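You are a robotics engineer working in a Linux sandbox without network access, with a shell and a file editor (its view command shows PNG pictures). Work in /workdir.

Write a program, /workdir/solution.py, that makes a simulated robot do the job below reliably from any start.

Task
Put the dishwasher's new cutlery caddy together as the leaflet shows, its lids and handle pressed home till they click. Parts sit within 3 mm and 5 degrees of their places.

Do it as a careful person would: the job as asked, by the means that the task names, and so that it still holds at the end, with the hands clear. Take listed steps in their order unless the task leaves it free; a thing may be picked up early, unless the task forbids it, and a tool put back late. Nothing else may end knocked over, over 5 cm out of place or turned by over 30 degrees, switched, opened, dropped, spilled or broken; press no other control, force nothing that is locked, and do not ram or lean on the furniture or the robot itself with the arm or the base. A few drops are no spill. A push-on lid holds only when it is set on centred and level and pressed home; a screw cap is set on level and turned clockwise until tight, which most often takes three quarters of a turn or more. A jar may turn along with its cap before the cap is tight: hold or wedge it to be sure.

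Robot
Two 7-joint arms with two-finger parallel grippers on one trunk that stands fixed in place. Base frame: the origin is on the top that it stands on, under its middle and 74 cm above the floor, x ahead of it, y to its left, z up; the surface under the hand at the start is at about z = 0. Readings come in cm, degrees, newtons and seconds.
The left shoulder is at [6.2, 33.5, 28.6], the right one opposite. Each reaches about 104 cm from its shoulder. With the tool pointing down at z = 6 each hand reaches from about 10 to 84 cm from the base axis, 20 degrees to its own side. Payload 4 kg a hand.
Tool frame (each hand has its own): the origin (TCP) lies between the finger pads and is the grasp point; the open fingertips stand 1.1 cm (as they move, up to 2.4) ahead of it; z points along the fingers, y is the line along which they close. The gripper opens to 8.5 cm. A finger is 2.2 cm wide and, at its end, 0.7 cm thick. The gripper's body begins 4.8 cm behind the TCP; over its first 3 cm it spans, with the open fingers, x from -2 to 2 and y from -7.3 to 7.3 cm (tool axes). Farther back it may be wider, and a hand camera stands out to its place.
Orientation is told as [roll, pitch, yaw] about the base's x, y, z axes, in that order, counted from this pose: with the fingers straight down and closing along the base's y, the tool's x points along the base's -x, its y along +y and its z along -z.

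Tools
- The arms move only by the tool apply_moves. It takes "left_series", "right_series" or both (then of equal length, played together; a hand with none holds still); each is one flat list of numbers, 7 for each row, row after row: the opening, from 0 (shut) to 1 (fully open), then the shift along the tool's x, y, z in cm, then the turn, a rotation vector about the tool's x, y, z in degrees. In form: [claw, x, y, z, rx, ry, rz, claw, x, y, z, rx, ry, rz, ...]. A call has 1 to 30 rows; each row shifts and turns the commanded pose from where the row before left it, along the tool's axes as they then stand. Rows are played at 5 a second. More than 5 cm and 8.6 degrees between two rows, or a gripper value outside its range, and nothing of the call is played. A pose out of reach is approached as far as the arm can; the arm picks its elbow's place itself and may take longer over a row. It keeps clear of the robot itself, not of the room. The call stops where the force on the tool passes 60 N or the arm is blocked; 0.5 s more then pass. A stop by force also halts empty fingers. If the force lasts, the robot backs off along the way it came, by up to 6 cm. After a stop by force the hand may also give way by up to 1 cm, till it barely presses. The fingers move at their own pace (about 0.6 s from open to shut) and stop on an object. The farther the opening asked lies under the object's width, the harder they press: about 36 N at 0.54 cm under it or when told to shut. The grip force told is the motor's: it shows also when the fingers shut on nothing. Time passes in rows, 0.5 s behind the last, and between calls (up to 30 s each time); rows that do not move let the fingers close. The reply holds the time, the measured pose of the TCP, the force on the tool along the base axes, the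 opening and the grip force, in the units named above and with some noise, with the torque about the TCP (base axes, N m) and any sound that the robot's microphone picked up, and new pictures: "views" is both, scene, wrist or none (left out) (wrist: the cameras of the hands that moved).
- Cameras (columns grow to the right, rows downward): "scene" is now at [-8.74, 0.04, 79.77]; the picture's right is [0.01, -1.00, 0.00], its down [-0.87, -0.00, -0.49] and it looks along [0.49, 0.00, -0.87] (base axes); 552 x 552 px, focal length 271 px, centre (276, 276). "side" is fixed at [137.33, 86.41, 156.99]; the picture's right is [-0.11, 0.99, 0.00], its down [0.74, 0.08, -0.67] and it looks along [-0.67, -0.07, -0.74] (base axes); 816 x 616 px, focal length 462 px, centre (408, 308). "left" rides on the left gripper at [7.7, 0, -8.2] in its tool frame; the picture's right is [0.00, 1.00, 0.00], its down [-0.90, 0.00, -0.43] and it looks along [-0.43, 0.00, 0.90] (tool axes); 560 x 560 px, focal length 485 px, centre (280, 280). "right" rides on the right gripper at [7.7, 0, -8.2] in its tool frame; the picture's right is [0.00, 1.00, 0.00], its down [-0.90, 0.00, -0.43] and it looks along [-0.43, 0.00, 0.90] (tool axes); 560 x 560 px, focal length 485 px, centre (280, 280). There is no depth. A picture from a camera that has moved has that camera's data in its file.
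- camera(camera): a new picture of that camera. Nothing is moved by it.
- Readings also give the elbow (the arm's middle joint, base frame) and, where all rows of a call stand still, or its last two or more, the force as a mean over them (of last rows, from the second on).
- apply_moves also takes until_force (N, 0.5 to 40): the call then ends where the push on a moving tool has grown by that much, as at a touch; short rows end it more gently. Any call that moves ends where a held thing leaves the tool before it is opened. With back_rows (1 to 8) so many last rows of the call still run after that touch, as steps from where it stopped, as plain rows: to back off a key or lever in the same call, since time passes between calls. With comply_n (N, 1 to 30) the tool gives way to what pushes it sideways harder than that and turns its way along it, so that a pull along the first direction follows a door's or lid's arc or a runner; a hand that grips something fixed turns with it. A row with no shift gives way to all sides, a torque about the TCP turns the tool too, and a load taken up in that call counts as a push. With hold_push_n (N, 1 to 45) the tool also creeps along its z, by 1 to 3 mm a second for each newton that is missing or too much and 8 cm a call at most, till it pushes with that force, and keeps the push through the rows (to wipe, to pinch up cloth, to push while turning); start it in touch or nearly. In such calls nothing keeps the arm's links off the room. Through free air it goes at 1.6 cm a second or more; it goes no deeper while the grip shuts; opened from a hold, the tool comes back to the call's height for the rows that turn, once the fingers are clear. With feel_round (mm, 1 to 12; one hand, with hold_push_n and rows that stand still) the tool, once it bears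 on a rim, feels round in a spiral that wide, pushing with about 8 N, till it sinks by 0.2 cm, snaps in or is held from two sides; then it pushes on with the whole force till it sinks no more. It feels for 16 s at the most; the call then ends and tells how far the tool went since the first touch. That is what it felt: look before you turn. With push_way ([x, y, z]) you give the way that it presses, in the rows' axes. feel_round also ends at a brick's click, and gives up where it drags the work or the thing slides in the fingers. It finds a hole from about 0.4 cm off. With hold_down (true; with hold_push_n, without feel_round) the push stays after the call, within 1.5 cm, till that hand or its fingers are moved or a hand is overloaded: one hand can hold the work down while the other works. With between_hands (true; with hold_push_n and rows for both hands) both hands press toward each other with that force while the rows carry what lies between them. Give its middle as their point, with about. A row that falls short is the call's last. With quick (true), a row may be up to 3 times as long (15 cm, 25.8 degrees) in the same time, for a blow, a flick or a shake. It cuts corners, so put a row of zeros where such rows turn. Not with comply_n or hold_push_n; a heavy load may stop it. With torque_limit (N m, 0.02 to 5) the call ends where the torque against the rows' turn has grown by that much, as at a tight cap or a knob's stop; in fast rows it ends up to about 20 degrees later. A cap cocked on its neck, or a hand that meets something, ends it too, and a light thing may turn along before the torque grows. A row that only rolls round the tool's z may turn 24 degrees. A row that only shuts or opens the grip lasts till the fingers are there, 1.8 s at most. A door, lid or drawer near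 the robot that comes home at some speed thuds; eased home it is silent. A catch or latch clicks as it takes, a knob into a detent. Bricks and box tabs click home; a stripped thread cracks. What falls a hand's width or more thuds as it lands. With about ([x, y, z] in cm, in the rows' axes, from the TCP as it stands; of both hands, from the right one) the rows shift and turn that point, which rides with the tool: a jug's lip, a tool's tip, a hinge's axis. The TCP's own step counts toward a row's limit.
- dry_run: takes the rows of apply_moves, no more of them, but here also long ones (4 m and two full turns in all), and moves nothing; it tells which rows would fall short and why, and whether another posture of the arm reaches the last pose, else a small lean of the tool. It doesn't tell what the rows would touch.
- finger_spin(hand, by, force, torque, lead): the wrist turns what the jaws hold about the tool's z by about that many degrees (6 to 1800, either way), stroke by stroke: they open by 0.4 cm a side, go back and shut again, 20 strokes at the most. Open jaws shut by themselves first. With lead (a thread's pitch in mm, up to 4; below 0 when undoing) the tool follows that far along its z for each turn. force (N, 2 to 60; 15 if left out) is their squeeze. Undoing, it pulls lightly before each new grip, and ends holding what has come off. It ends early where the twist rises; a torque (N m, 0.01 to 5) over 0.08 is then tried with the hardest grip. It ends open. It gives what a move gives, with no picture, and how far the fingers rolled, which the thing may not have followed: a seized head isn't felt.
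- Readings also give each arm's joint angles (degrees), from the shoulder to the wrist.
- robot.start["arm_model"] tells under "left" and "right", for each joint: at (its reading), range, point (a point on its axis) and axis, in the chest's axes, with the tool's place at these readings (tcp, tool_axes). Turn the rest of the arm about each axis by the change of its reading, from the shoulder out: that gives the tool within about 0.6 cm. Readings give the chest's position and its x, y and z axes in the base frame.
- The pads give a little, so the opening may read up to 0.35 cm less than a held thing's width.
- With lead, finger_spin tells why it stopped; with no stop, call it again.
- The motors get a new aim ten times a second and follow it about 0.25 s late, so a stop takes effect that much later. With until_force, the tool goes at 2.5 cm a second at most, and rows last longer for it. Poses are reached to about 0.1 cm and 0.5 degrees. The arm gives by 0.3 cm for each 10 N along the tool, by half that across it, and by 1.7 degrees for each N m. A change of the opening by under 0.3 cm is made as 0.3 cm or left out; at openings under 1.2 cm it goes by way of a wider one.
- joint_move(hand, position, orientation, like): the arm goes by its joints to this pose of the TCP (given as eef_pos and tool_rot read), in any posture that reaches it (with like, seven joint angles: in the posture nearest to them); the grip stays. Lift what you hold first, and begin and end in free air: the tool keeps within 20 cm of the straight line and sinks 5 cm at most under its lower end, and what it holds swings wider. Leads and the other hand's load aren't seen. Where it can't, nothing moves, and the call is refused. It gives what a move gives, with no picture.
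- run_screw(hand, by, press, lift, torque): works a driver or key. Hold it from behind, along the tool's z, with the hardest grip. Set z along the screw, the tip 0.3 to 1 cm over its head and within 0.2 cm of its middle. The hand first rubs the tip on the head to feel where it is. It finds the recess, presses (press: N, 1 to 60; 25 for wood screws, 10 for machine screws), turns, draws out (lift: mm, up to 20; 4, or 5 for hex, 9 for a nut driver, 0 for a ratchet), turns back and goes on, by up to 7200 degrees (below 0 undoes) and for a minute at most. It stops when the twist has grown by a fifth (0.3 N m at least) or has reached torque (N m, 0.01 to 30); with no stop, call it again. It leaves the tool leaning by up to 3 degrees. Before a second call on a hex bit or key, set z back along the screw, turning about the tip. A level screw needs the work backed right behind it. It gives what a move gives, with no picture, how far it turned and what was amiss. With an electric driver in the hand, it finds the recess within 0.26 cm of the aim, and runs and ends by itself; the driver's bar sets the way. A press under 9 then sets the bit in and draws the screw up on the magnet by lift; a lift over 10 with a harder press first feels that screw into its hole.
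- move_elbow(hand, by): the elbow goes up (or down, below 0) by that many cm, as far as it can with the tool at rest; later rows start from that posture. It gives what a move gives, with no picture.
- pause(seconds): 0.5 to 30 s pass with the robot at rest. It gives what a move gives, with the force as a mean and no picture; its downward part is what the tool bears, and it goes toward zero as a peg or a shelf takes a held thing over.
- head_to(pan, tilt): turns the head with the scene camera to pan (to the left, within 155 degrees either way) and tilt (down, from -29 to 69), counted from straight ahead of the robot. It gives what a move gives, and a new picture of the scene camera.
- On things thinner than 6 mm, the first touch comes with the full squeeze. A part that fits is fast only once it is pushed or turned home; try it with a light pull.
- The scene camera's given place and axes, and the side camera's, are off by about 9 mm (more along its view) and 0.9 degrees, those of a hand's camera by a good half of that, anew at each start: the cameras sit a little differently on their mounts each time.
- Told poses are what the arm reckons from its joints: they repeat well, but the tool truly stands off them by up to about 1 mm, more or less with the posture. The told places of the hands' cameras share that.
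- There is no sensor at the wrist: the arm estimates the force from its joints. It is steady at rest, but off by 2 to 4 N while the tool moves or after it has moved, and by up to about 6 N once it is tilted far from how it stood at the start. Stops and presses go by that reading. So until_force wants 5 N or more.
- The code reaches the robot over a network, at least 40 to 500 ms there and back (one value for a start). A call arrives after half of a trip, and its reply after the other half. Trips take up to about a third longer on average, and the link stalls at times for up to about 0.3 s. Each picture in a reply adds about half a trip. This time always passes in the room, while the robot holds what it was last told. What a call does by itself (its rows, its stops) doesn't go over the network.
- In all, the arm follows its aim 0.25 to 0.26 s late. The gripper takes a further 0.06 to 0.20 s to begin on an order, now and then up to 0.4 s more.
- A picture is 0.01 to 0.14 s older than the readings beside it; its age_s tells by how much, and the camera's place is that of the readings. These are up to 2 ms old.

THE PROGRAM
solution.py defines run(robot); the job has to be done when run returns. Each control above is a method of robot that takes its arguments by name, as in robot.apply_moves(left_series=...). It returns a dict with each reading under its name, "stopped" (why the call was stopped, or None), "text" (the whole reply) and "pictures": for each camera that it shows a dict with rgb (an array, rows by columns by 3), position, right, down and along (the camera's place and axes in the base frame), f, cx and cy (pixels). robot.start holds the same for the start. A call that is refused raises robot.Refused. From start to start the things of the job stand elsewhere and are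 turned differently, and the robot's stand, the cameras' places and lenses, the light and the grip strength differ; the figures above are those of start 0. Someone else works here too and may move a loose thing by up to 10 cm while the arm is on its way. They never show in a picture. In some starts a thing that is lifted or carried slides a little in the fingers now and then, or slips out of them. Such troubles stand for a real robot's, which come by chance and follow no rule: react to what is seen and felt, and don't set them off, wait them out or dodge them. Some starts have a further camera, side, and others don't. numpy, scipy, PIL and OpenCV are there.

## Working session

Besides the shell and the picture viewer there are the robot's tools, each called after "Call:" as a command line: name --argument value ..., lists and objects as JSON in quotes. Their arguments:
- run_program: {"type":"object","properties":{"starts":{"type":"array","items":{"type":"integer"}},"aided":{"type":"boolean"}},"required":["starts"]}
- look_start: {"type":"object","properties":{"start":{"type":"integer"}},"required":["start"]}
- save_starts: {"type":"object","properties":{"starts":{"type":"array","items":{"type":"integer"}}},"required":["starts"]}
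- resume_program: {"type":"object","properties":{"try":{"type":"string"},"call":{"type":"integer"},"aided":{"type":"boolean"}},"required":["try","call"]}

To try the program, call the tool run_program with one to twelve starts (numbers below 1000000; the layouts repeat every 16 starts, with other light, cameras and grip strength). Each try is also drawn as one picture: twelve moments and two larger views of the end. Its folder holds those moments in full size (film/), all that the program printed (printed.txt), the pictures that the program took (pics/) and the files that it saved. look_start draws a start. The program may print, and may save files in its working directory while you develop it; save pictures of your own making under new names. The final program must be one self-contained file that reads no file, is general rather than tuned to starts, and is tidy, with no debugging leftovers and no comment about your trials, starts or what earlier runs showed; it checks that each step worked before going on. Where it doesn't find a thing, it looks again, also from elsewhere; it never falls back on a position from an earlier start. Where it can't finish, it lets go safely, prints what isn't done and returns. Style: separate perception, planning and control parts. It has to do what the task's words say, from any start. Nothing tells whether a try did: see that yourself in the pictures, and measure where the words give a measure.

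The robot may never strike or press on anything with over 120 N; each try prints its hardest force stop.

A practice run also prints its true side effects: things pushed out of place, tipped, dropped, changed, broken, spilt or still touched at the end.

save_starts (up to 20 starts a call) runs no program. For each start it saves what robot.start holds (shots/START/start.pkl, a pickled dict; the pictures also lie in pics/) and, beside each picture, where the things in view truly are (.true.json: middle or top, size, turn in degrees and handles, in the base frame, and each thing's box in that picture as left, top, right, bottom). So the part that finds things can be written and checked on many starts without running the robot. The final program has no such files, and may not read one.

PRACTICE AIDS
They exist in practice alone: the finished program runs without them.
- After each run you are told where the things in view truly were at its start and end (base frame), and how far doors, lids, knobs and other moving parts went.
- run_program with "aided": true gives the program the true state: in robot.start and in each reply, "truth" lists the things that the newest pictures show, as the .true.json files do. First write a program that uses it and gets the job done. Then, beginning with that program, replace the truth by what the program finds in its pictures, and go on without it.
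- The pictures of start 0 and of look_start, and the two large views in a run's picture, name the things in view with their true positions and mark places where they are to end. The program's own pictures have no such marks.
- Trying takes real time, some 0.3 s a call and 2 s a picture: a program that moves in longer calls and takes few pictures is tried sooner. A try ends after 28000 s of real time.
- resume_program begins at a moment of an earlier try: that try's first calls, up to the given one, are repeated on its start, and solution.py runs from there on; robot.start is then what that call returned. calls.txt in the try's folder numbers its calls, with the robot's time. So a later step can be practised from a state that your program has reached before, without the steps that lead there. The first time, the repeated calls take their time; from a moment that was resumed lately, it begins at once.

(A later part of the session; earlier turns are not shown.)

```bash
cd /workdir; ls; ls src w; wc -l src/*; cat build.sh
```

```text
__pycache__
build.sh
pics
runs
shots
solution.py
src
start0
w
src:
a_geometry.py
b_models.py
c_perception.py
e_planning.py
f_control.py
g_scout.py
h_job.py

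w:
a.png
all.py
b.png
crop.py
dev.py
e1.py
fit0.py
l1.py
lib0.py
lib1.py
logm.py
m1.py
m2.py
m3.py
mkx.sh
mont.py
mounts1.pkl
rect.py
src_ctx3
st.py
sub.py
sum.py
t1.py
t2.py
t3.py
t4.py
t5.py
tr.sh
x_a.py
x_b.py
x_tmp.py
z_dev.py
z_trace.py
  133 src/a_geometry.py
  251 src/b_models.py
  300 src/c_perception.py
  234 src/e_planning.py
  183 src/f_control.py
   96 src/g_scout.py
  198 src/h_job.py
 1395 total
#!/bin/sh
# build.sh final | dev | exp FILE
cd /workdir
case $1 in
 final) cat src/*.py > solution.py;;
 dev) cat src/*.py w/z_dev.py w/z_trace.py > solution.py;;
 exp) cat src/*.py w/z_dev.py $2 > solution.py;;
esac
python3 -m py_compile solution.py && wc -l solution.py
```

```bash
cd /workdir; cat src/a_*.py src/b_*.py
```

```text
"""Puts the cutlery caddy together in the order of its leaflet.

The long divider, the three cross dividers, the four blue lids, the two orange lids and the handle
are found in pictures, measured again in the fingers, set in by touch and checked.
Lengths are in cm, angles in degrees and forces in newtons; poses are 4 x 4 matrices in the base frame.
"""
import copy
import itertools
from dataclasses import dataclass, field, replace

import cv2
import numpy as np
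from scipy import ndimage
from scipy.optimize import least_squares
from scipy.spatial.transform import Rotation


# ----------------------------------------------------------------------------------------------
# Geometry
# ----------------------------------------------------------------------------------------------

def frame(shift=(0, 0, 0), turn=(0, 0, 0)):
    """The pose with this origin and this rotation vector."""
    pose = np.eye(4)
    pose[:3, :3] = cv2.Rodrigues(np.radians(np.array(turn, float)))[0]
    pose[:3, 3] = shift
    return pose


def inverse(pose):
    back = np.eye(4)
    back[:3, :3] = pose[:3, :3].T
    back[:3, 3] = -pose[:3, :3].T @ pose[:3, 3]
    return back


def place(pose, points):
    return np.asarray(points, float) @ pose[:3, :3].T + pose[:3, 3]


def shifted(pose, x=0.0, y=0.0, z=0.0):
    """The pose moved along the base axes."""
    return frame((x, y, z)) @ pose


def at_height(pose, z):
    return shifted(pose, z=z - pose[2, 3])


def turn_between(first, second):
    """The rotation vector from one pose to the other, in the first one's axes."""
    return Rotation.from_matrix(first[:3, :3].T @ second[:3, :3]).as_rotvec(degrees=True)


def distance(first, second):
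    return float(np.linalg.norm(first[:3, 3] - second[:3, 3]))


def heading(pose):
    return float(np.degrees(np.arctan2(pose[1, 0], pose[0, 0])))


def tilt(pose):
    return float(np.degrees(np.arccos(np.clip(pose[2, 2], -1, 1))))


def wrapped(angle, period=360.0):
    return (angle + period / 2) % period - period / 2


def unit(vector):
    return np.asarray(vector, float) / np.linalg.norm(vector)


def from_axes(y, z, origin=(0, 0, 0)):
    """The pose with this y axis and a z axis as near to the given one as it can be."""
    x = unit(np.cross(y, z))
    pose = frame(origin)
    pose[:3, :3] = np.column_stack([x, unit(y), np.cross(x, unit(y))])
    return pose


def swung(start, end, pivot):
    """The least turn about a point that takes one direction into another."""
    axis = np.cross(start, end)
    angle = np.degrees(np.arctan2(np.linalg.norm(axis), np.dot(start, end)))
    return frame(pivot, angle * axis / (np.linalg.norm(axis) + 1e-12)) @ frame(-np.asarray(pivot))


def level(pose):
    """The upright pose with the same origin and heading."""
    return frame(pose[:3, 3], (0, 0, heading(pose)))


@dataclass
class Box:
    pose: np.ndarray
    half: np.ndarray

    @staticmethod
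    def spanning(xs, ys, zs):
        ends = np.array([xs, ys, zs], float)
        return Box(frame(ends.mean(1)), np.ptp(ends, axis=1) / 2)

    def moved(self, pose):
        return Box(pose @ self.pose, self.half)

    def grown(self, margin):
        return Box(self.pose, self.half + margin)

    def gaps(self, points):
        """The distance of each point from the box, below zero inside it."""
        beyond = np.abs(place(inverse(self.pose), points)) - self.half
        return np.linalg.norm(np.maximum(beyond, 0), axis=-1) + np.minimum(beyond.max(-1), 0)

    def crossing(self, start, ray):
        """How far along each ray from a point it enters the box, and how far it leaves it."""
        back = inverse(self.pose)
        start, ray = place(back, start), np.asarray(ray, float) @ back[:3, :3].T
        ray[np.abs(ray) < 1e-9] = 1e-9
        one, other = (-self.half - start) / ray, (self.half - start) / ray
        return np.minimum(one, other).max(-1), np.maximum(one, other).min(-1)

    def hides(self, eye, points):
        """Whether the box stands between the eye and each point."""
        enters, leaves = self.crossing(eye, points - eye)
        return (enters < leaves) & (leaves > 0) & (enters < 0.998)

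    def surface(self, spacing):
        """Points spread over the faces."""
        axes = [np.linspace(-h, h, int(np.ceil(2 * h / spacing)) + 1) for h in self.half]
        grid = np.stack(np.meshgrid(*axes), -1).reshape(-1, 3)
        return place(self.pose, grid[(np.abs(grid) > self.half - 1e-6).any(1)])


# ----------------------------------------------------------------------------------------------
# The parts and the hand
# ----------------------------------------------------------------------------------------------

UP = np.array([0.0, 0.0, 1.0])


class Outline:
    """Points on a part's edges.

    Each row holds a point, its edge's direction, the way into the face that it borders, that face's
    normal and, for an edge that counts only as silhouette, the normal of the face beyond it.
    """

    def __init__(self, rows=np.zeros((0, 15))):
        self.rows = rows

    def skyline(self):
        """The same edges, each counting only where the wall under it is turned away."""
        return Outline(np.hstack([self.rows[:, :12], -self.rows[:, 6:9]]))

    def edge(self, start, end, inward, normal=UP, beyond=(0, 0, 0), spacing=0.4):
        start, end = np.array(start, float), np.array(end, float)
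        length = np.linalg.norm(end - start)
        count = max(1, round(length / spacing))
        points = start + np.outer((np.arange(count) + 0.5) / count, end - start)
        rest = np.concatenate([(end - start) / length, inward, normal, beyond])
        self.rows = np.vstack([self.rows, np.hstack([points, np.tile(rest, (count, 1))])])

    def rectangle(self, xs, ys, z, spacing=0.4, hole=False):
        """Adds the border of a level face, or of a hole in one."""
        for end, way in ((0, 1), (1, -1)):
            way = -way if hole else way
            self.edge((xs[end], ys[0], z), (xs[end], ys[1], z), (way, 0, 0), spacing=spacing)
            self.edge((xs[0], ys[end], z), (xs[1], ys[end], z), (0, way, 0), spacing=spacing)

    def add(self, other, pose):
        turned = (other.rows.reshape(-1, 5, 3) @ pose[:3, :3].T).reshape(-1, 15)
        turned[:, :3] += pose[:3, 3]
        self.rows = np.vstack([self.rows, turned])

    def lattice(self, xs, ys):
        """Adds the holes of a divider's panel that lies level."""
        spans = []
        for (low, high), pitch in zip((xs, ys), (1.14, 1.28)):
            starts = np.linspace(low + 0.5, high - 0.2, round((high - low - 0.7) / pitch) + 1)
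            spans.append(zip(starts[:-1], starts[1:] - 0.3))
        for hole in itertools.product(*spans):
            self.rectangle(*hole, 0, spacing=0.7, hole=True)

    def silhouette(self, box, along, rounding=0.0, spacing=0.5):
        """Adds those edges of a box, which may be rounded, that run along one of its axes."""
        first, second, length = np.eye(3)[[(along + 1) % 3, (along + 2) % 3, along]]
        corners = []
        for quarter, signs in enumerate(((1, 1), (-1, 1), (-1, -1), (1, -1))):
            middle = box.pose[:3, 3] + (signs[0] * first + signs[1] * second) * (box.half - rounding)
            for angle in np.radians(90 * quarter + np.linspace(0, 90, 4 if rounding else 1)):
                corners.append(middle + rounding * (np.cos(angle) * first + np.sin(angle) * second))
        sides = np.roll(corners, -1, 0) - corners
        sides /= np.linalg.norm(sides, axis=1, keepdims=True)
        normals = np.cross(sides, length)
        reach = length * (box.half - rounding)
        for i, corner in enumerate(corners):
            self.edge(corner - reach, corner + reach, sides[i], normals[i], normals[i - 1], spacing)
            self.edge(corner - reach, corner + reach, -sides[i - 1], normals[i - 1], normals[i], spacing)


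@dataclass(eq=False)
class Shape:
    """A kind of part. Its frame lies in the middle of its top face, with z up."""
    name: str
    colour: tuple               # weights of red, green and blue that make it stand out
    outline: Outline
    solids: list                # boxes that it fills
    height: float               # of its top face over its foot
    spread: tuple               # how far it may stand from a rough upright pose, along and about its axes
    screens: list = field(default_factory=list)     # boxes that hide its own edges

    @property
    def length(self):
        return 2 * float(np.linalg.norm(self.outline.rows[:, :2], axis=1).max())

    @property
    def heading_step(self):
        return min(4.0, 45.0 / self.length)


BOARD_TOP = 0.8
SHELL_HEIGHT = 9.5
DIVIDER_HEIGHT = 9.1
DIVIDER_HALF = 0.2
CELL_PITCH = 5.9
SLOT_HALF = 0.25
LID_HALF = (2.85, 2.9)
LID_DEPTH = 0.8
TAB = Box.spanning((-1.55, 1.55), (-0.25, 0.25), (0, 1.5))
HANDLE_HEIGHT = 10.2


def shell_shape():
    outline = Outline()
    outline.rectangle((-5.6, 5.6), (-11.6, 11.6), 0, hole=True)
    for s in (1, -1):
        outline.edge((5.9 * s, -11.9, 0), (5.9 * s, 11.9, 0), (-s, 0, 0))
        outline.edge((-1.12, 13.35 * s, 0), (1.12, 13.35 * s, 0), (0, -s, 0), spacing=0.25)
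        outline.rectangle((-0.92, 0.92), sorted((12.1 * s, 13.12 * s)), 0, spacing=0.3, hole=True)
        for t in (1, -1):
            outline.edge((1.2 * t, 11.9 * s, 0), (5.9 * t, 11.9 * s, 0), (0, -s, 0))
            outline.edge((1.12 * t, 12.0 * s, 0), (1.12 * t, 13.35 * s, 0), (-t, 0, 0), spacing=0.25)
    solids = [Box.spanning((-5.9, 5.9), (-11.9, 11.9), (-SHELL_HEIGHT, 0)),
              Box.spanning((-1.12, 1.12), (-13.35, 13.35), (-3, 0))]
    return Shape("shell", (0, 0, 1), outline, solids, SHELL_HEIGHT, (1, 1, 0.08, 0.1, 0.1, 2))


def divider_shape(name, half_length, slots):
    """A plate that runs along x, with slots in its top edge at the given places."""
    outline = Outline()
    ends = [-half_length] + [s + d for s in slots for d in (-SLOT_HALF, SLOT_HALF)] + [half_length]
    for xs in zip(ends[::2], ends[1::2]):
        for s in (1, -1):
            outline.edge((xs[0], DIVIDER_HALF * s, 0), (xs[1], DIVIDER_HALF * s, 0), (0, -s, 0), spacing=0.3)
        for x, s in zip(xs, (1, -1)):
            outline.edge((x, -0.1, 0), (x, 0.1, 0), (s, 0, 0), spacing=0.05)
    plate = Box.spanning((-half_length, half_length), (-DIVIDER_HALF, DIVIDER_HALF), (-DIVIDER_HEIGHT, 0))
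    outline.silhouette(plate, along=2)
    return Shape(name, (0, 0, 1), outline, [plate], DIVIDER_HEIGHT, (1, 1, 0.03, 2, 0.2, 3))


def lid_shape(name, colour, holes, pitch, width):
    """A square grid with a tab on top that runs along x."""
    outline = Outline()
    outline.rectangle((-LID_HALF[0], LID_HALF[0]), (-LID_HALF[1], LID_HALF[1]), 0, spacing=0.2)
    for i, j in itertools.product(np.arange(holes) - (holes - 1) / 2, repeat=2):
        xs, ys = (k * p + np.array([-w, w]) / 2 for k, p, w in zip((i, j), pitch, width))
        outline.rectangle(xs, ys, 0, hole=True)
    plate = Box.spanning((-LID_HALF[0], LID_HALF[0]), (-LID_HALF[1], LID_HALF[1]), (-LID_DEPTH, 0))
    return Shape(name, colour, outline, [plate, TAB], LID_DEPTH, (1, 1, 1, 6, 6, 5), [TAB.grown(0.05)])


def handle_shape():
    """A bar that runs along x, with a leg at each end."""
    outline = Outline()
    bar = Box.spanning((-13.05, 13.05), (-0.8, 0.8), (-1.2, 0))
    legs = [Box.spanning((12.25 * s, 12.95 * s), (-0.75, 0.75), (-HANDLE_HEIGHT, -1.2)) for s in (1, -1)]
    outline.silhouette(bar, along=0, rounding=0.3, spacing=0.4)
    outline.silhouette(bar, along=1, rounding=0.3, spacing=0.1)
    for leg in legs:
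        outline.silhouette(leg, along=2, spacing=0.8)
    return Shape("handle", (-1.2, 0, 0.5), outline, [bar] + legs, HANDLE_HEIGHT, (1, 1, 0.03, 2, 0.2, 3),
                 [bar.grown(-0.12)])


SHELL = shell_shape()
LONG_DIVIDER = divider_shape("long divider", 11.5, (-CELL_PITCH, 0, CELL_PITCH))
CROSS_DIVIDER = divider_shape("cross divider", 5.5, ())
BLUE_LID = lid_shape("blue lid", (-0.6, 0, 1), 3, (1.635, 1.67), (1.365, 1.40))
ORANGE_LID = lid_shape("orange lid", (1, 0, 0), 7, (0.705, 0.72), (0.41, 0.43))
HANDLE = handle_shape()
LIDS = (BLUE_LID, ORANGE_LID)

# Against the pale caddy a lid is told by its hue and by the edges that no wall adjoins.
OVER_CADDY = {lid: replace(lid, colour=hue, outline=lid.outline.skyline())
              for lid, hue in zip(LIDS, ((-1, 0, 1), (1, 0, -1)))}

# The clips on the board in which a part stands at first, in that part's frame.
CLIPS = {shape: [Box.spanning((x * s - half, x * s + half), (-wide, wide), (-shape.height, 2.2 - shape.height))
                 for s in (1, -1)]
         for shape, x, half, wide in ((LONG_DIVIDER, 8.8, 0.7, 0.6), (CROSS_DIVIDER, 3.35, 0.7, 0.6),
                                      (HANDLE, 12.6, 0.9, 1.3))}


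@dataclass
class Fallen:
    """How a part looks when it may lie any way round."""
    bare: Shape         # its silhouette
    full: Shape         # with its holes
    face: np.ndarray    # a frame in its middle whose z stands out of its broad side
    lookalikes: list    # turns of that frame that leave the silhouette as it is


def box_silhouette(box):
    outline = Outline()
    for axis in range(3):
        outline.silhouette(box, along=axis, spacing=0.4)
    return outline


def fallen_divider(shape, slots, slotted_side):
    half, rise = shape.solids[0].half[::2]
    side = Outline()
    side.lattice((-half, half), sorted((0, -slotted_side * rise)))
    ends = [-half] + [slot + d for slot in slots for d in (-SLOT_HALF, SLOT_HALF)] + [half]
    for xs in zip(ends[::2], ends[1::2]):
        side.lattice(xs, sorted((0, slotted_side * rise)))
    for x, inward in zip(ends[1:-1], itertools.cycle((-1, 1))):
        side.edge((x, 0, 0), (x, slotted_side * rise, 0), (inward, 0, 0))
    face = frame((0, 0, -rise), (90, 0, 0))
    full = box_silhouette(shape.solids[0])
    for turn in (0, 180):
        full.add(side, face @ frame(turn=(0, turn, 0)) @ frame((0, 0, DIVIDER_HALF)))
    return Fallen(replace(shape, outline=box_silhouette(shape.solids[0])), replace(shape, outline=full), face,
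                  [(0, 0, 0), (0, 0, 180)])


def fallen_lid(shape):
    plate, hue = shape.solids[0], OVER_CADDY[shape].colour
    full = shape.outline.skyline()
    full.add(shape.outline.skyline(), frame((0, 0, -LID_DEPTH), (180, 0, 0)))
    return Fallen(replace(shape, colour=hue, outline=box_silhouette(plate), screens=[]),
                  replace(shape, colour=hue, outline=full), plate.pose,
                  [(0, 0, 0), (0, 0, 90), (180, 0, 0), (127.28, 127.28, 0)])


FALLEN = {LONG_DIVIDER: fallen_divider(LONG_DIVIDER, (-CELL_PITCH, 0, CELL_PITCH), 1),
          CROSS_DIVIDER: fallen_divider(CROSS_DIVIDER, (0,), -1),
          BLUE_LID: fallen_lid(BLUE_LID),
          ORANGE_LID: fallen_lid(ORANGE_LID),
          HANDLE: Fallen(HANDLE, HANDLE, frame((0, 0, -3), (90, 0, 0)), [(0, 0, 0)])}

FINGER_REACH = 2.4
CAMERA_IN_TOOL = frame((7.7, 0, -8.2), (0, -25.5, 0)) @ frame(turn=(0, 0, 90))


def finger_reach(opening):
    """How far the fingertips stand ahead of the tool's origin."""
    return FINGER_REACH - 1.3 * (opening / 8.5) ** 2


def finger_boxes(opening):
    """The fingers and their links, in the tool's frame."""
    tip = finger_reach(opening)
    inner = opening / 2
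    knuckle = 6.4 + 0.9 * min(1.0, opening / 5)
    boxes = []
    for s in (1, -1):
        boxes.append(Box.spanning((-1.1, 1.1), (inner * s, (inner + 0.75) * s), (tip - 0.7, tip)))
        boxes.append(Box.spanning((-1.1, 1.1), (inner * s, (inner + 1.4) * s), (tip - 4.2, tip - 0.7)))
        for share, (near, far) in zip((0.25, 0.55, 0.85, 1), ((4.2, 5.4), (5.4, 6.6), (6.6, 7.8), (7.8, 11))):
            outer = inner + 2.2 + share * (knuckle - inner - 2.2)
            boxes.append(Box.spanning((-2, 2), (inner * (1 - share) * s, outer * s), (tip - far, tip - near)))
    return boxes


def hand_boxes(opening):
    """All of the hand with its camera and wrist, in the tool's frame."""
    return finger_boxes(opening) + [
        Box.spanning((-3.8, 3.8), (-3.8, 3.8), (-24, -8.6)),
        Box.spanning((3.8, 10.2), (-1.4, 1.4), (-12.5, -8.0)),
        Box.spanning((3.8, 8.2), (-4.6, 4.6), (-17.5, -13.8))]
```

```bash
cd /workdir; cat src/c_*.py
```

```text
# ----------------------------------------------------------------------------------------------
# Perception: measuring in pictures
# ----------------------------------------------------------------------------------------------

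class View:
    """A picture, where it was taken from and the boxes known to stand in the way."""

    def __init__(self, picture, mount=np.eye(4), screens=()):
        self.rgb = picture["rgb"].astype(np.float32)
        self.focal = float(picture["f"])
        self.centre = np.array([picture["cx"], picture["cy"]], float) - 0.5
        self.told = frame(picture["position"])
        axes = np.column_stack([picture["right"], picture["down"], picture["along"]])
        self.told[:3, :3] = Rotation.from_matrix(axes).as_matrix()
        self.pose = self.told @ mount
        self.screens = list(screens)
        self._channels = {}

    def channel(self, colour):
        if colour not in self._channels:
            self._channels[colour] = self.rgb @ np.array(colour, np.float32)
        return self._channels[colour]

    def filled(self, colour):
        """The same view with the holes of lattices in one colour closed."""
        other = copy.copy(self)
        kernel = cv2.getStructuringElement(cv2.MORPH_ELLIPSE, (21, 21))
        other._channels = {colour: cv2.morphologyEx(cv2.GaussianBlur(self.channel(colour), (0, 0), 0.8),
                                                    cv2.MORPH_CLOSE, kernel)}
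        return other

    def pixels(self, points, pose=None):
        seen = place(inverse(self.pose if pose is None else pose), points)
        return self.centre + self.focal * seen[..., :2] / np.maximum(seen[..., 2:], 0.1)

    def on_plane(self, pixels, height):
        """Where the rays through these pixels meet a level plane."""
        flat = (np.asarray(pixels, float) - self.centre) / self.focal
        rays = np.concatenate([flat, np.ones_like(flat[..., :1])], -1) @ self.pose[:3, :3].T
        return self.pose[:3, 3] + rays * (height - self.pose[2, 3]) / np.minimum(rays[..., 2:], -0.05)

    def shows(self, points, screens=(), border=3):
        """Whether each point is in the picture and not hidden."""
        pixels = self.pixels(points)
        shown = ((pixels > border) & (pixels < np.array(self.rgb.shape[1::-1]) - 1 - border)).all(-1)
        for box in [*self.screens, *screens]:
            shown &= ~box.hides(self.pose[:3, 3], points)
        return shown

    def sample(self, image, pixels):
        pixels = pixels.astype(np.float32)
        return cv2.remap(image, pixels[..., 0], pixels[..., 1], cv2.INTER_LINEAR, borderMode=cv2.BORDER_REPLICATE)


@dataclass
class Sighting:
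    """A fitted pose, the share of the visible outline that lies on edges, and how much was visible."""
    pose: np.ndarray
    support: float
    points: int


def visible_outline(view, shape, pose, screens):
    """The outline points that a view shows: in the part's frame, as pixels, and their inward normals."""
    rows = shape.outline.rows
    to_eye = place(inverse(pose), view.pose[:3, 3]) - rows[:, :3]
    to_eye /= np.linalg.norm(to_eye, axis=1, keepdims=True)
    rows = rows[((to_eye * rows[:, 9:12]).sum(1) > 0) & ((to_eye * rows[:, 12:15]).sum(1) <= 0)]
    rows = rows[view.shows(place(pose, rows[:, :3]), [*screens, *(box.moved(pose) for box in shape.screens)])]
    pixels, ahead, inside = (view.pixels(place(pose, rows[:, :3] + step))
                             for step in (0, 0.01 * rows[:, 3:6], 0.01 * rows[:, 6:9]))
    normals = (ahead - pixels) @ [[0, 1], [-1, 0]]
    normals /= np.linalg.norm(normals, axis=1, keepdims=True) + 1e-12
    normals *= np.sign(((inside - pixels) * normals).sum(1, keepdims=True))
    return rows[:, :3], pixels, normals


def find_edges(view, colour, pixels, normals, reach):
    """The offset along each normal to the best rising edge within reach, and how clear that edge is."""
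    if not len(pixels):
        return np.zeros(0), np.zeros(0)
    step, pad = 0.25, 10
    offsets = np.arange(-round(reach / step) - pad, round(reach / step) + pad + 1) * step
    line = pixels[:, None] + offsets[None, :, None] * normals[:, None]
    along = (normals @ [[0, 1], [-1, 0]])[:, None]
    profile = np.mean([view.sample(view.channel(colour), line + k * along) for k in (-1.5, -0.5, 0.5, 1.5)], 0)
    slope = ndimage.gaussian_filter1d(profile, 0.7 / step, axis=1, order=1) / step
    before, middle, after = (slope[:, pad + k:slope.shape[1] - pad + k] for k in (-1, 0, 1))
    offsets = offsets[pad:-pad]
    merit = np.where((middle >= before) & (middle > after), middle, 0) * np.exp(-(offsets / reach) ** 2)
    best = np.arange(len(pixels)), merit.argmax(1)
    bend = np.minimum(before[best] - 2 * middle[best] + after[best], -1e-6)
    offset = offsets[best[1]] + step * np.clip((before[best] - after[best]) / (2 * bend), -1, 1)
    strength = np.where(merit[best] > 0, middle[best], 0)
    return offset, strength ** 2 / (strength ** 2 + 3.0 ** 2)


def fit_pose(shape, views, guess, spread, screens=(), reach=6.0, start=None):
    """Fits a part's outline to the edges in some views.

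    spread tells how far the pose may lie from the guess, along and about the part's own axes.
    """
    spread = np.append(spread, 0.3)
    state = np.zeros(7)     # shift, turn, and the pixels by which the part's colour bleeds outward
    if start is not None:
        state[:6] = np.concatenate([place(inverse(guess), start[:3, 3]), turn_between(guess, start)])
    nudges = np.diag([1e-3] * 3 + [1e-2] * 3 + [1e-2])

    def pose_of(values):
        return guess @ frame(values[:3], values[3:6])

    def matches(radius):
        found = []
        for view in views:
            points, pixels, normals = visible_outline(view, shape, pose_of(state), screens)
            offset, clarity = find_edges(view, shape.colour, pixels, normals, radius)
            found.append((view, points, pixels + offset[:, None] * normals, normals, clarity))
        return found

    def misses(values, found):
        pose = pose_of(values)
        return np.concatenate([((view.pixels(place(pose, points)) - edges) * normals).sum(1) - values[6]
                               for view, points, edges, normals, _ in found])

    for radius in np.geomspace(reach, 1.75, max(2, round(2.2 * np.log2(reach)))):
        found = matches(radius)
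        clarity = np.concatenate([match[4] for match in found])
        scale = max(0.45, radius / 4)
        for _ in range(4):
            miss = misses(state, found)
            slopes = np.column_stack([(misses(state + n, found) - miss) / n.sum() for n in nudges])
            weight = clarity / (1 + (miss / scale) ** 2) / (2.0 * scale) ** 2
            state -= np.linalg.solve(slopes.T @ (weight[:, None] * slopes) + np.diag(spread ** -2.0),
                                     slopes.T @ (weight * miss) + state / spread ** 2)
    found = matches(2.5)
    agree = np.concatenate([match[4] for match in found]) * np.exp(-(misses(state, found) / 1.2) ** 2)
    return Sighting(pose_of(state), float(agree.sum() / max(len(agree), 12)), len(agree))


def edge_directions(image, faint):
    """The image's slopes along its rows and columns, all about equally long unless they are faint."""
    slope = np.stack([ndimage.gaussian_filter(image, 0.8, order=order) for order in ((1, 0), (0, 1))], -1)
    return slope / (np.linalg.norm(slope, axis=-1, keepdims=True) + faint)


def match_edges(slope, spots, normals, size):
    """How well edges through these cells, counted from a centre, fit the slopes around every centre."""
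    stencil = np.zeros((2 * size + 1, 2 * size + 1, 2), np.float32)
    np.add.at(stencil, tuple(np.round(spots).astype(int).T + size), normals / len(spots))
    return cv2.matchTemplate(slope, stencil, cv2.TM_CCORR)


def scan_plane(view, shape, plane, radius, headings, cell=0.12, count=1, screens=()):
    """The likeliest poses of a part whose top face lies in a plane, around its origin, with their scores."""
    rows = shape.outline.rows
    rows = rows[(rows[:, 11] > 0.01) & (rows[:, 14] <= 0.01) & (rows[:, 2] > -0.5)]
    inward = rows[:, 6:8] / np.linalg.norm(rows[:, 6:8], axis=1, keepdims=True)
    size = int(np.linalg.norm(rows[:, :2], axis=1).max() / cell) + 2
    ticks = np.arange(-int(radius / cell) - size, int(radius / cell) + size + 1) * cell
    grid = np.stack([*np.meshgrid(ticks, ticks, indexing="ij"), np.zeros((len(ticks),) * 2)], -1)
    blur = max(0.3, 0.4 * cell * view.focal / distance(view.pose, plane))
    flat = view.sample(cv2.GaussianBlur(view.channel(shape.colour), (0, 0), blur), view.pixels(place(plane, grid)))
    slope = edge_directions(flat, 6.0)
    shown = view.shows(place(plane, grid[::3, ::3]), screens, border=1)
    slope *= shown.repeat(3, 0).repeat(3, 1)[:len(ticks), :len(ticks), None]
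    best = np.full((len(ticks) - 2 * size,) * 2, -1.0)
    turned = np.zeros_like(best)
    for angle in headings:
        turn = frame(turn=(0, 0, angle))[:2, :2]
        score = match_edges(slope, rows[:, :2] @ turn.T / cell, inward @ turn.T, size)
        turned[score > best] = angle
        best = np.maximum(best, score)
    peaks = np.argwhere(best == ndimage.maximum_filter(best, int(4.0 / cell)))
    peaks = sorted(map(tuple, peaks), key=lambda peak: -best[peak])[:count]
    return [(best[i, j], plane @ frame(grid[i + size, j + size], (0, 0, turned[i, j]))) for i, j in peaks]


def tab_share(view, shape, pose):
    """How well the lid's colour fills the place where its tab should hide the holes."""
    tab = [(x, y, 1.45) for x in np.linspace(-1.35, 1.35, 28) for y in (-0.1, 0.1)]
    return np.percentile(view.sample(view.channel(shape.colour), view.pixels(place(pose, [tab]))), 15)


def refine(shape, view, rough, screens=(), rises=(0,), radius=1.2):
    """The best fit among starts at several heights, and for a lid at several tilts, around a rough pose."""
    tips = [(0, 0, 0)]
    if shape in LIDS:
        rises = (-0.8, 0, 0.8)
        tips += [(11 * np.cos(angle), 11 * np.sin(angle), 0) for angle in np.arange(8) * np.pi / 4]
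    starts = []
    for rise, tip in itertools.product(rises, tips):
        plane = level(rough) @ frame(turn=tip)
        plane[:3, 3] = view.on_plane(view.pixels(rough[:3, 3]), rough[2, 3] + rise)
        starts += scan_plane(view, shape, plane, radius, np.arange(-3, 4) * shape.heading_step / 2, screens=screens)
    starts.sort(key=lambda start: -start[0])
    fits = [fit_pose(shape, [view], pose, shape.spread, screens, reach=3.5) for _, pose in starts[:3]]
    best = max(fits, key=lambda fit: fit.support)
    if shape in LIDS:
        other = fit_pose(shape, [view], best.pose @ frame(turn=(0, 0, 90)), shape.spread, screens, reach=3.5)
        best = max(best, other, key=lambda fit: tab_share(view, shape, fit.pose))
    return best


def search(shape, view, middle, radius, screens=(), count=1, rises=(0,)):
    """The upright parts of one kind that a view shows around a place, best first."""
    plane = frame((*middle[:2], BOARD_TOP + shape.height))
    headings = np.arange(-90, 0 if shape in LIDS else 90, shape.heading_step)
    cell = 0.12 if shape in LIDS else 0.2
    found = [refine(shape, view, pose, screens, rises)
             for score, pose in scan_plane(view, shape, plane, radius, headings, cell, count, screens) if score > 0.12]
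    return sorted(found, key=lambda sighting: -sighting.support)


def face_turns(look):
    """Rotations that spread the broad side's normal over the sky, with the part turned round about it."""
    spin_step, spin_range = (7, 180) if len(look.lookalikes) > 1 else (5, 360)
    for lean, count in ((0, 1), (20, 7), (37, 12), (52, 16), (66, 20), (80, 24)):
        for way in np.arange(count) * 2 * np.pi / count:
            leaning = frame(turn=(lean * np.cos(way), lean * np.sin(way), 0))
            for spin in np.arange(0, spin_range / (2 if len(look.lookalikes) > 2 else 1), spin_step):
                yield leaning @ frame(turn=(0, 0, spin))


def scan_fallen(shape, view, floor, screens, count=10):
    """The likeliest rough poses of a part that lies any way round on something of this height."""
    look, eye = FALLEN[shape], view.pose[:3, 3]
    step = min(shape.length / 24, 0.7) * view.focal / (eye[2] - floor)
    ticks = np.arange(0, view.rgb.shape[0], step)
    grid = np.stack(np.meshgrid(ticks, ticks, indexing="ij"), -1)
    image = cv2.GaussianBlur(view.filled(look.bare.colour).channel(look.bare.colour), (0, 0), 0.4 * step)
    slope = edge_directions(view.sample(image, grid), 10.0)
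    slope *= view.shows(view.on_plane(grid, floor + 1), screens)[..., None]
    corners = place(inverse(look.face), np.vstack([box.surface(50) for box in shape.solids]))
    empty, found = copy.copy(view), []
    empty.screens = []
    for turn in face_turns(look):
        middle = view.on_plane(view.centre, floor - place(turn, corners)[:, 2].min())
        facing = turn[:3, 2] @ unit(eye - middle)
        if facing > 0.35 and abs(turn[2, 0]) * shape.length < 16:
            pose = frame(middle) @ turn @ inverse(look.face)
            _, pixels, normals = visible_outline(empty, look.bare, pose, ())
            spots = (pixels - view.centre) / step
            size = int(np.abs(spots).max()) + 1
            score = match_edges(np.pad(slope, ((size // 2,) * 2,) * 2 + ((0, 0),)), spots, normals, size)
            peak = np.unravel_index(score.argmax(), score.shape)
            there = view.on_plane((np.array(peak) + size - size // 2) * step, middle[2])
            pose = frame(there) @ swung(middle - eye, there - eye, (0, 0, 0)) @ frame(-middle) @ pose
            found.append((score[peak] * facing ** 0.25, there, pose))
    chosen = []
    for _, there, pose in sorted(found, key=lambda entry: -entry[0]):
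        near = [other for place_, other in chosen if np.linalg.norm(place_ - there) < shape.length / 3]
        if len(near) < count / 2 and all(np.linalg.norm(turn_between(other, pose)) > 15 for other in near):
            chosen.append((there, pose))
        if len(chosen) == count:
            break
    return [pose for _, pose in chosen]


def settle(shape, views, rough, screens):
    """The best fit of a part in any pose: first of its silhouette, then of each way round with its holes."""
    look = FALLEN[shape]
    filled = [view.filled(look.bare.colour) for view in views]
    pose = rough
    for some in (filled[:1], filled):
        pose = fit_pose(look.bare, some, pose, (3, 3, 3, 15, 15, 15), screens, reach=12).pose
    ways = [pose @ look.face @ frame(turn=turn) @ inverse(look.face) for turn in look.lookalikes]
    return max((fit_pose(look.full, views, way, (1, 1, 1, 6, 6, 6), screens, reach=5) for way in ways),
               key=lambda fit: fit.support)


def held_lid(shape, view, expected):
    """A lid in the fingers, which may have slid down or, less often, along them or round."""
    def best(alongs, tips):
        starts = [shifted(expected, z=-slide) @ frame((along, 0, 0), (0, tip, 0))
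                  for slide, along, tip in itertools.product(np.arange(-0.2, 1.3, 0.2), alongs, tips)]
        fits = [fit_pose(OVER_CADDY[shape], [view], pose, (0.08, 0.03, 0.15, 0.3, 1, 0.3), reach=5) for pose in starts]
        return max(fits, key=lambda fit: fit.support - 0.05 * distance(fit.pose, expected))
    sighting = best([0], [0])
    return sighting if sighting.support > 0.6 else best(np.arange(-3, 4) * 0.25, np.arange(-2, 3) * 6)


def calibrate_camera(views, shell_poses):
    """How a hand camera sits on its mount, and the shell's pose, from the shell as seen from several sides."""
    corners = np.array([(x, y, 0) for x in (-5.9, 5.9) for y in (-11.9, 0, 11.9)])
    seen = [view.pixels(place(pose, corners)) for view, pose in zip(views, shell_poses)]
    guess = level(shell_poses[0])
    spread = np.array([0.4] * 3 + [0.5] * 3 + [3, 3, 3, 0.05, 0.05, 3] + [0.03] * 3 * len(views))

    def misses(values):
        mount, shell = frame(values[:3], values[3:6]), guess @ frame(values[6:9], values[9:12])
        errors = [view.pixels(place(shell, corners), shifted(view.told, *sag) @ mount) - pixels
                  for view, pixels, sag in zip(views, seen, values[12:].reshape(-1, 3))]
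        return np.concatenate([np.ravel(errors) / 0.15, values / spread])

    result = least_squares(misses, np.zeros(len(spread)), x_scale=spread)
    values = result.x
    misfit = float(np.sqrt(np.mean(result.fun ** 2)))
    return frame(values[:3], values[3:6]), level(guess @ frame(values[6:9], values[9:12])), misfit
```

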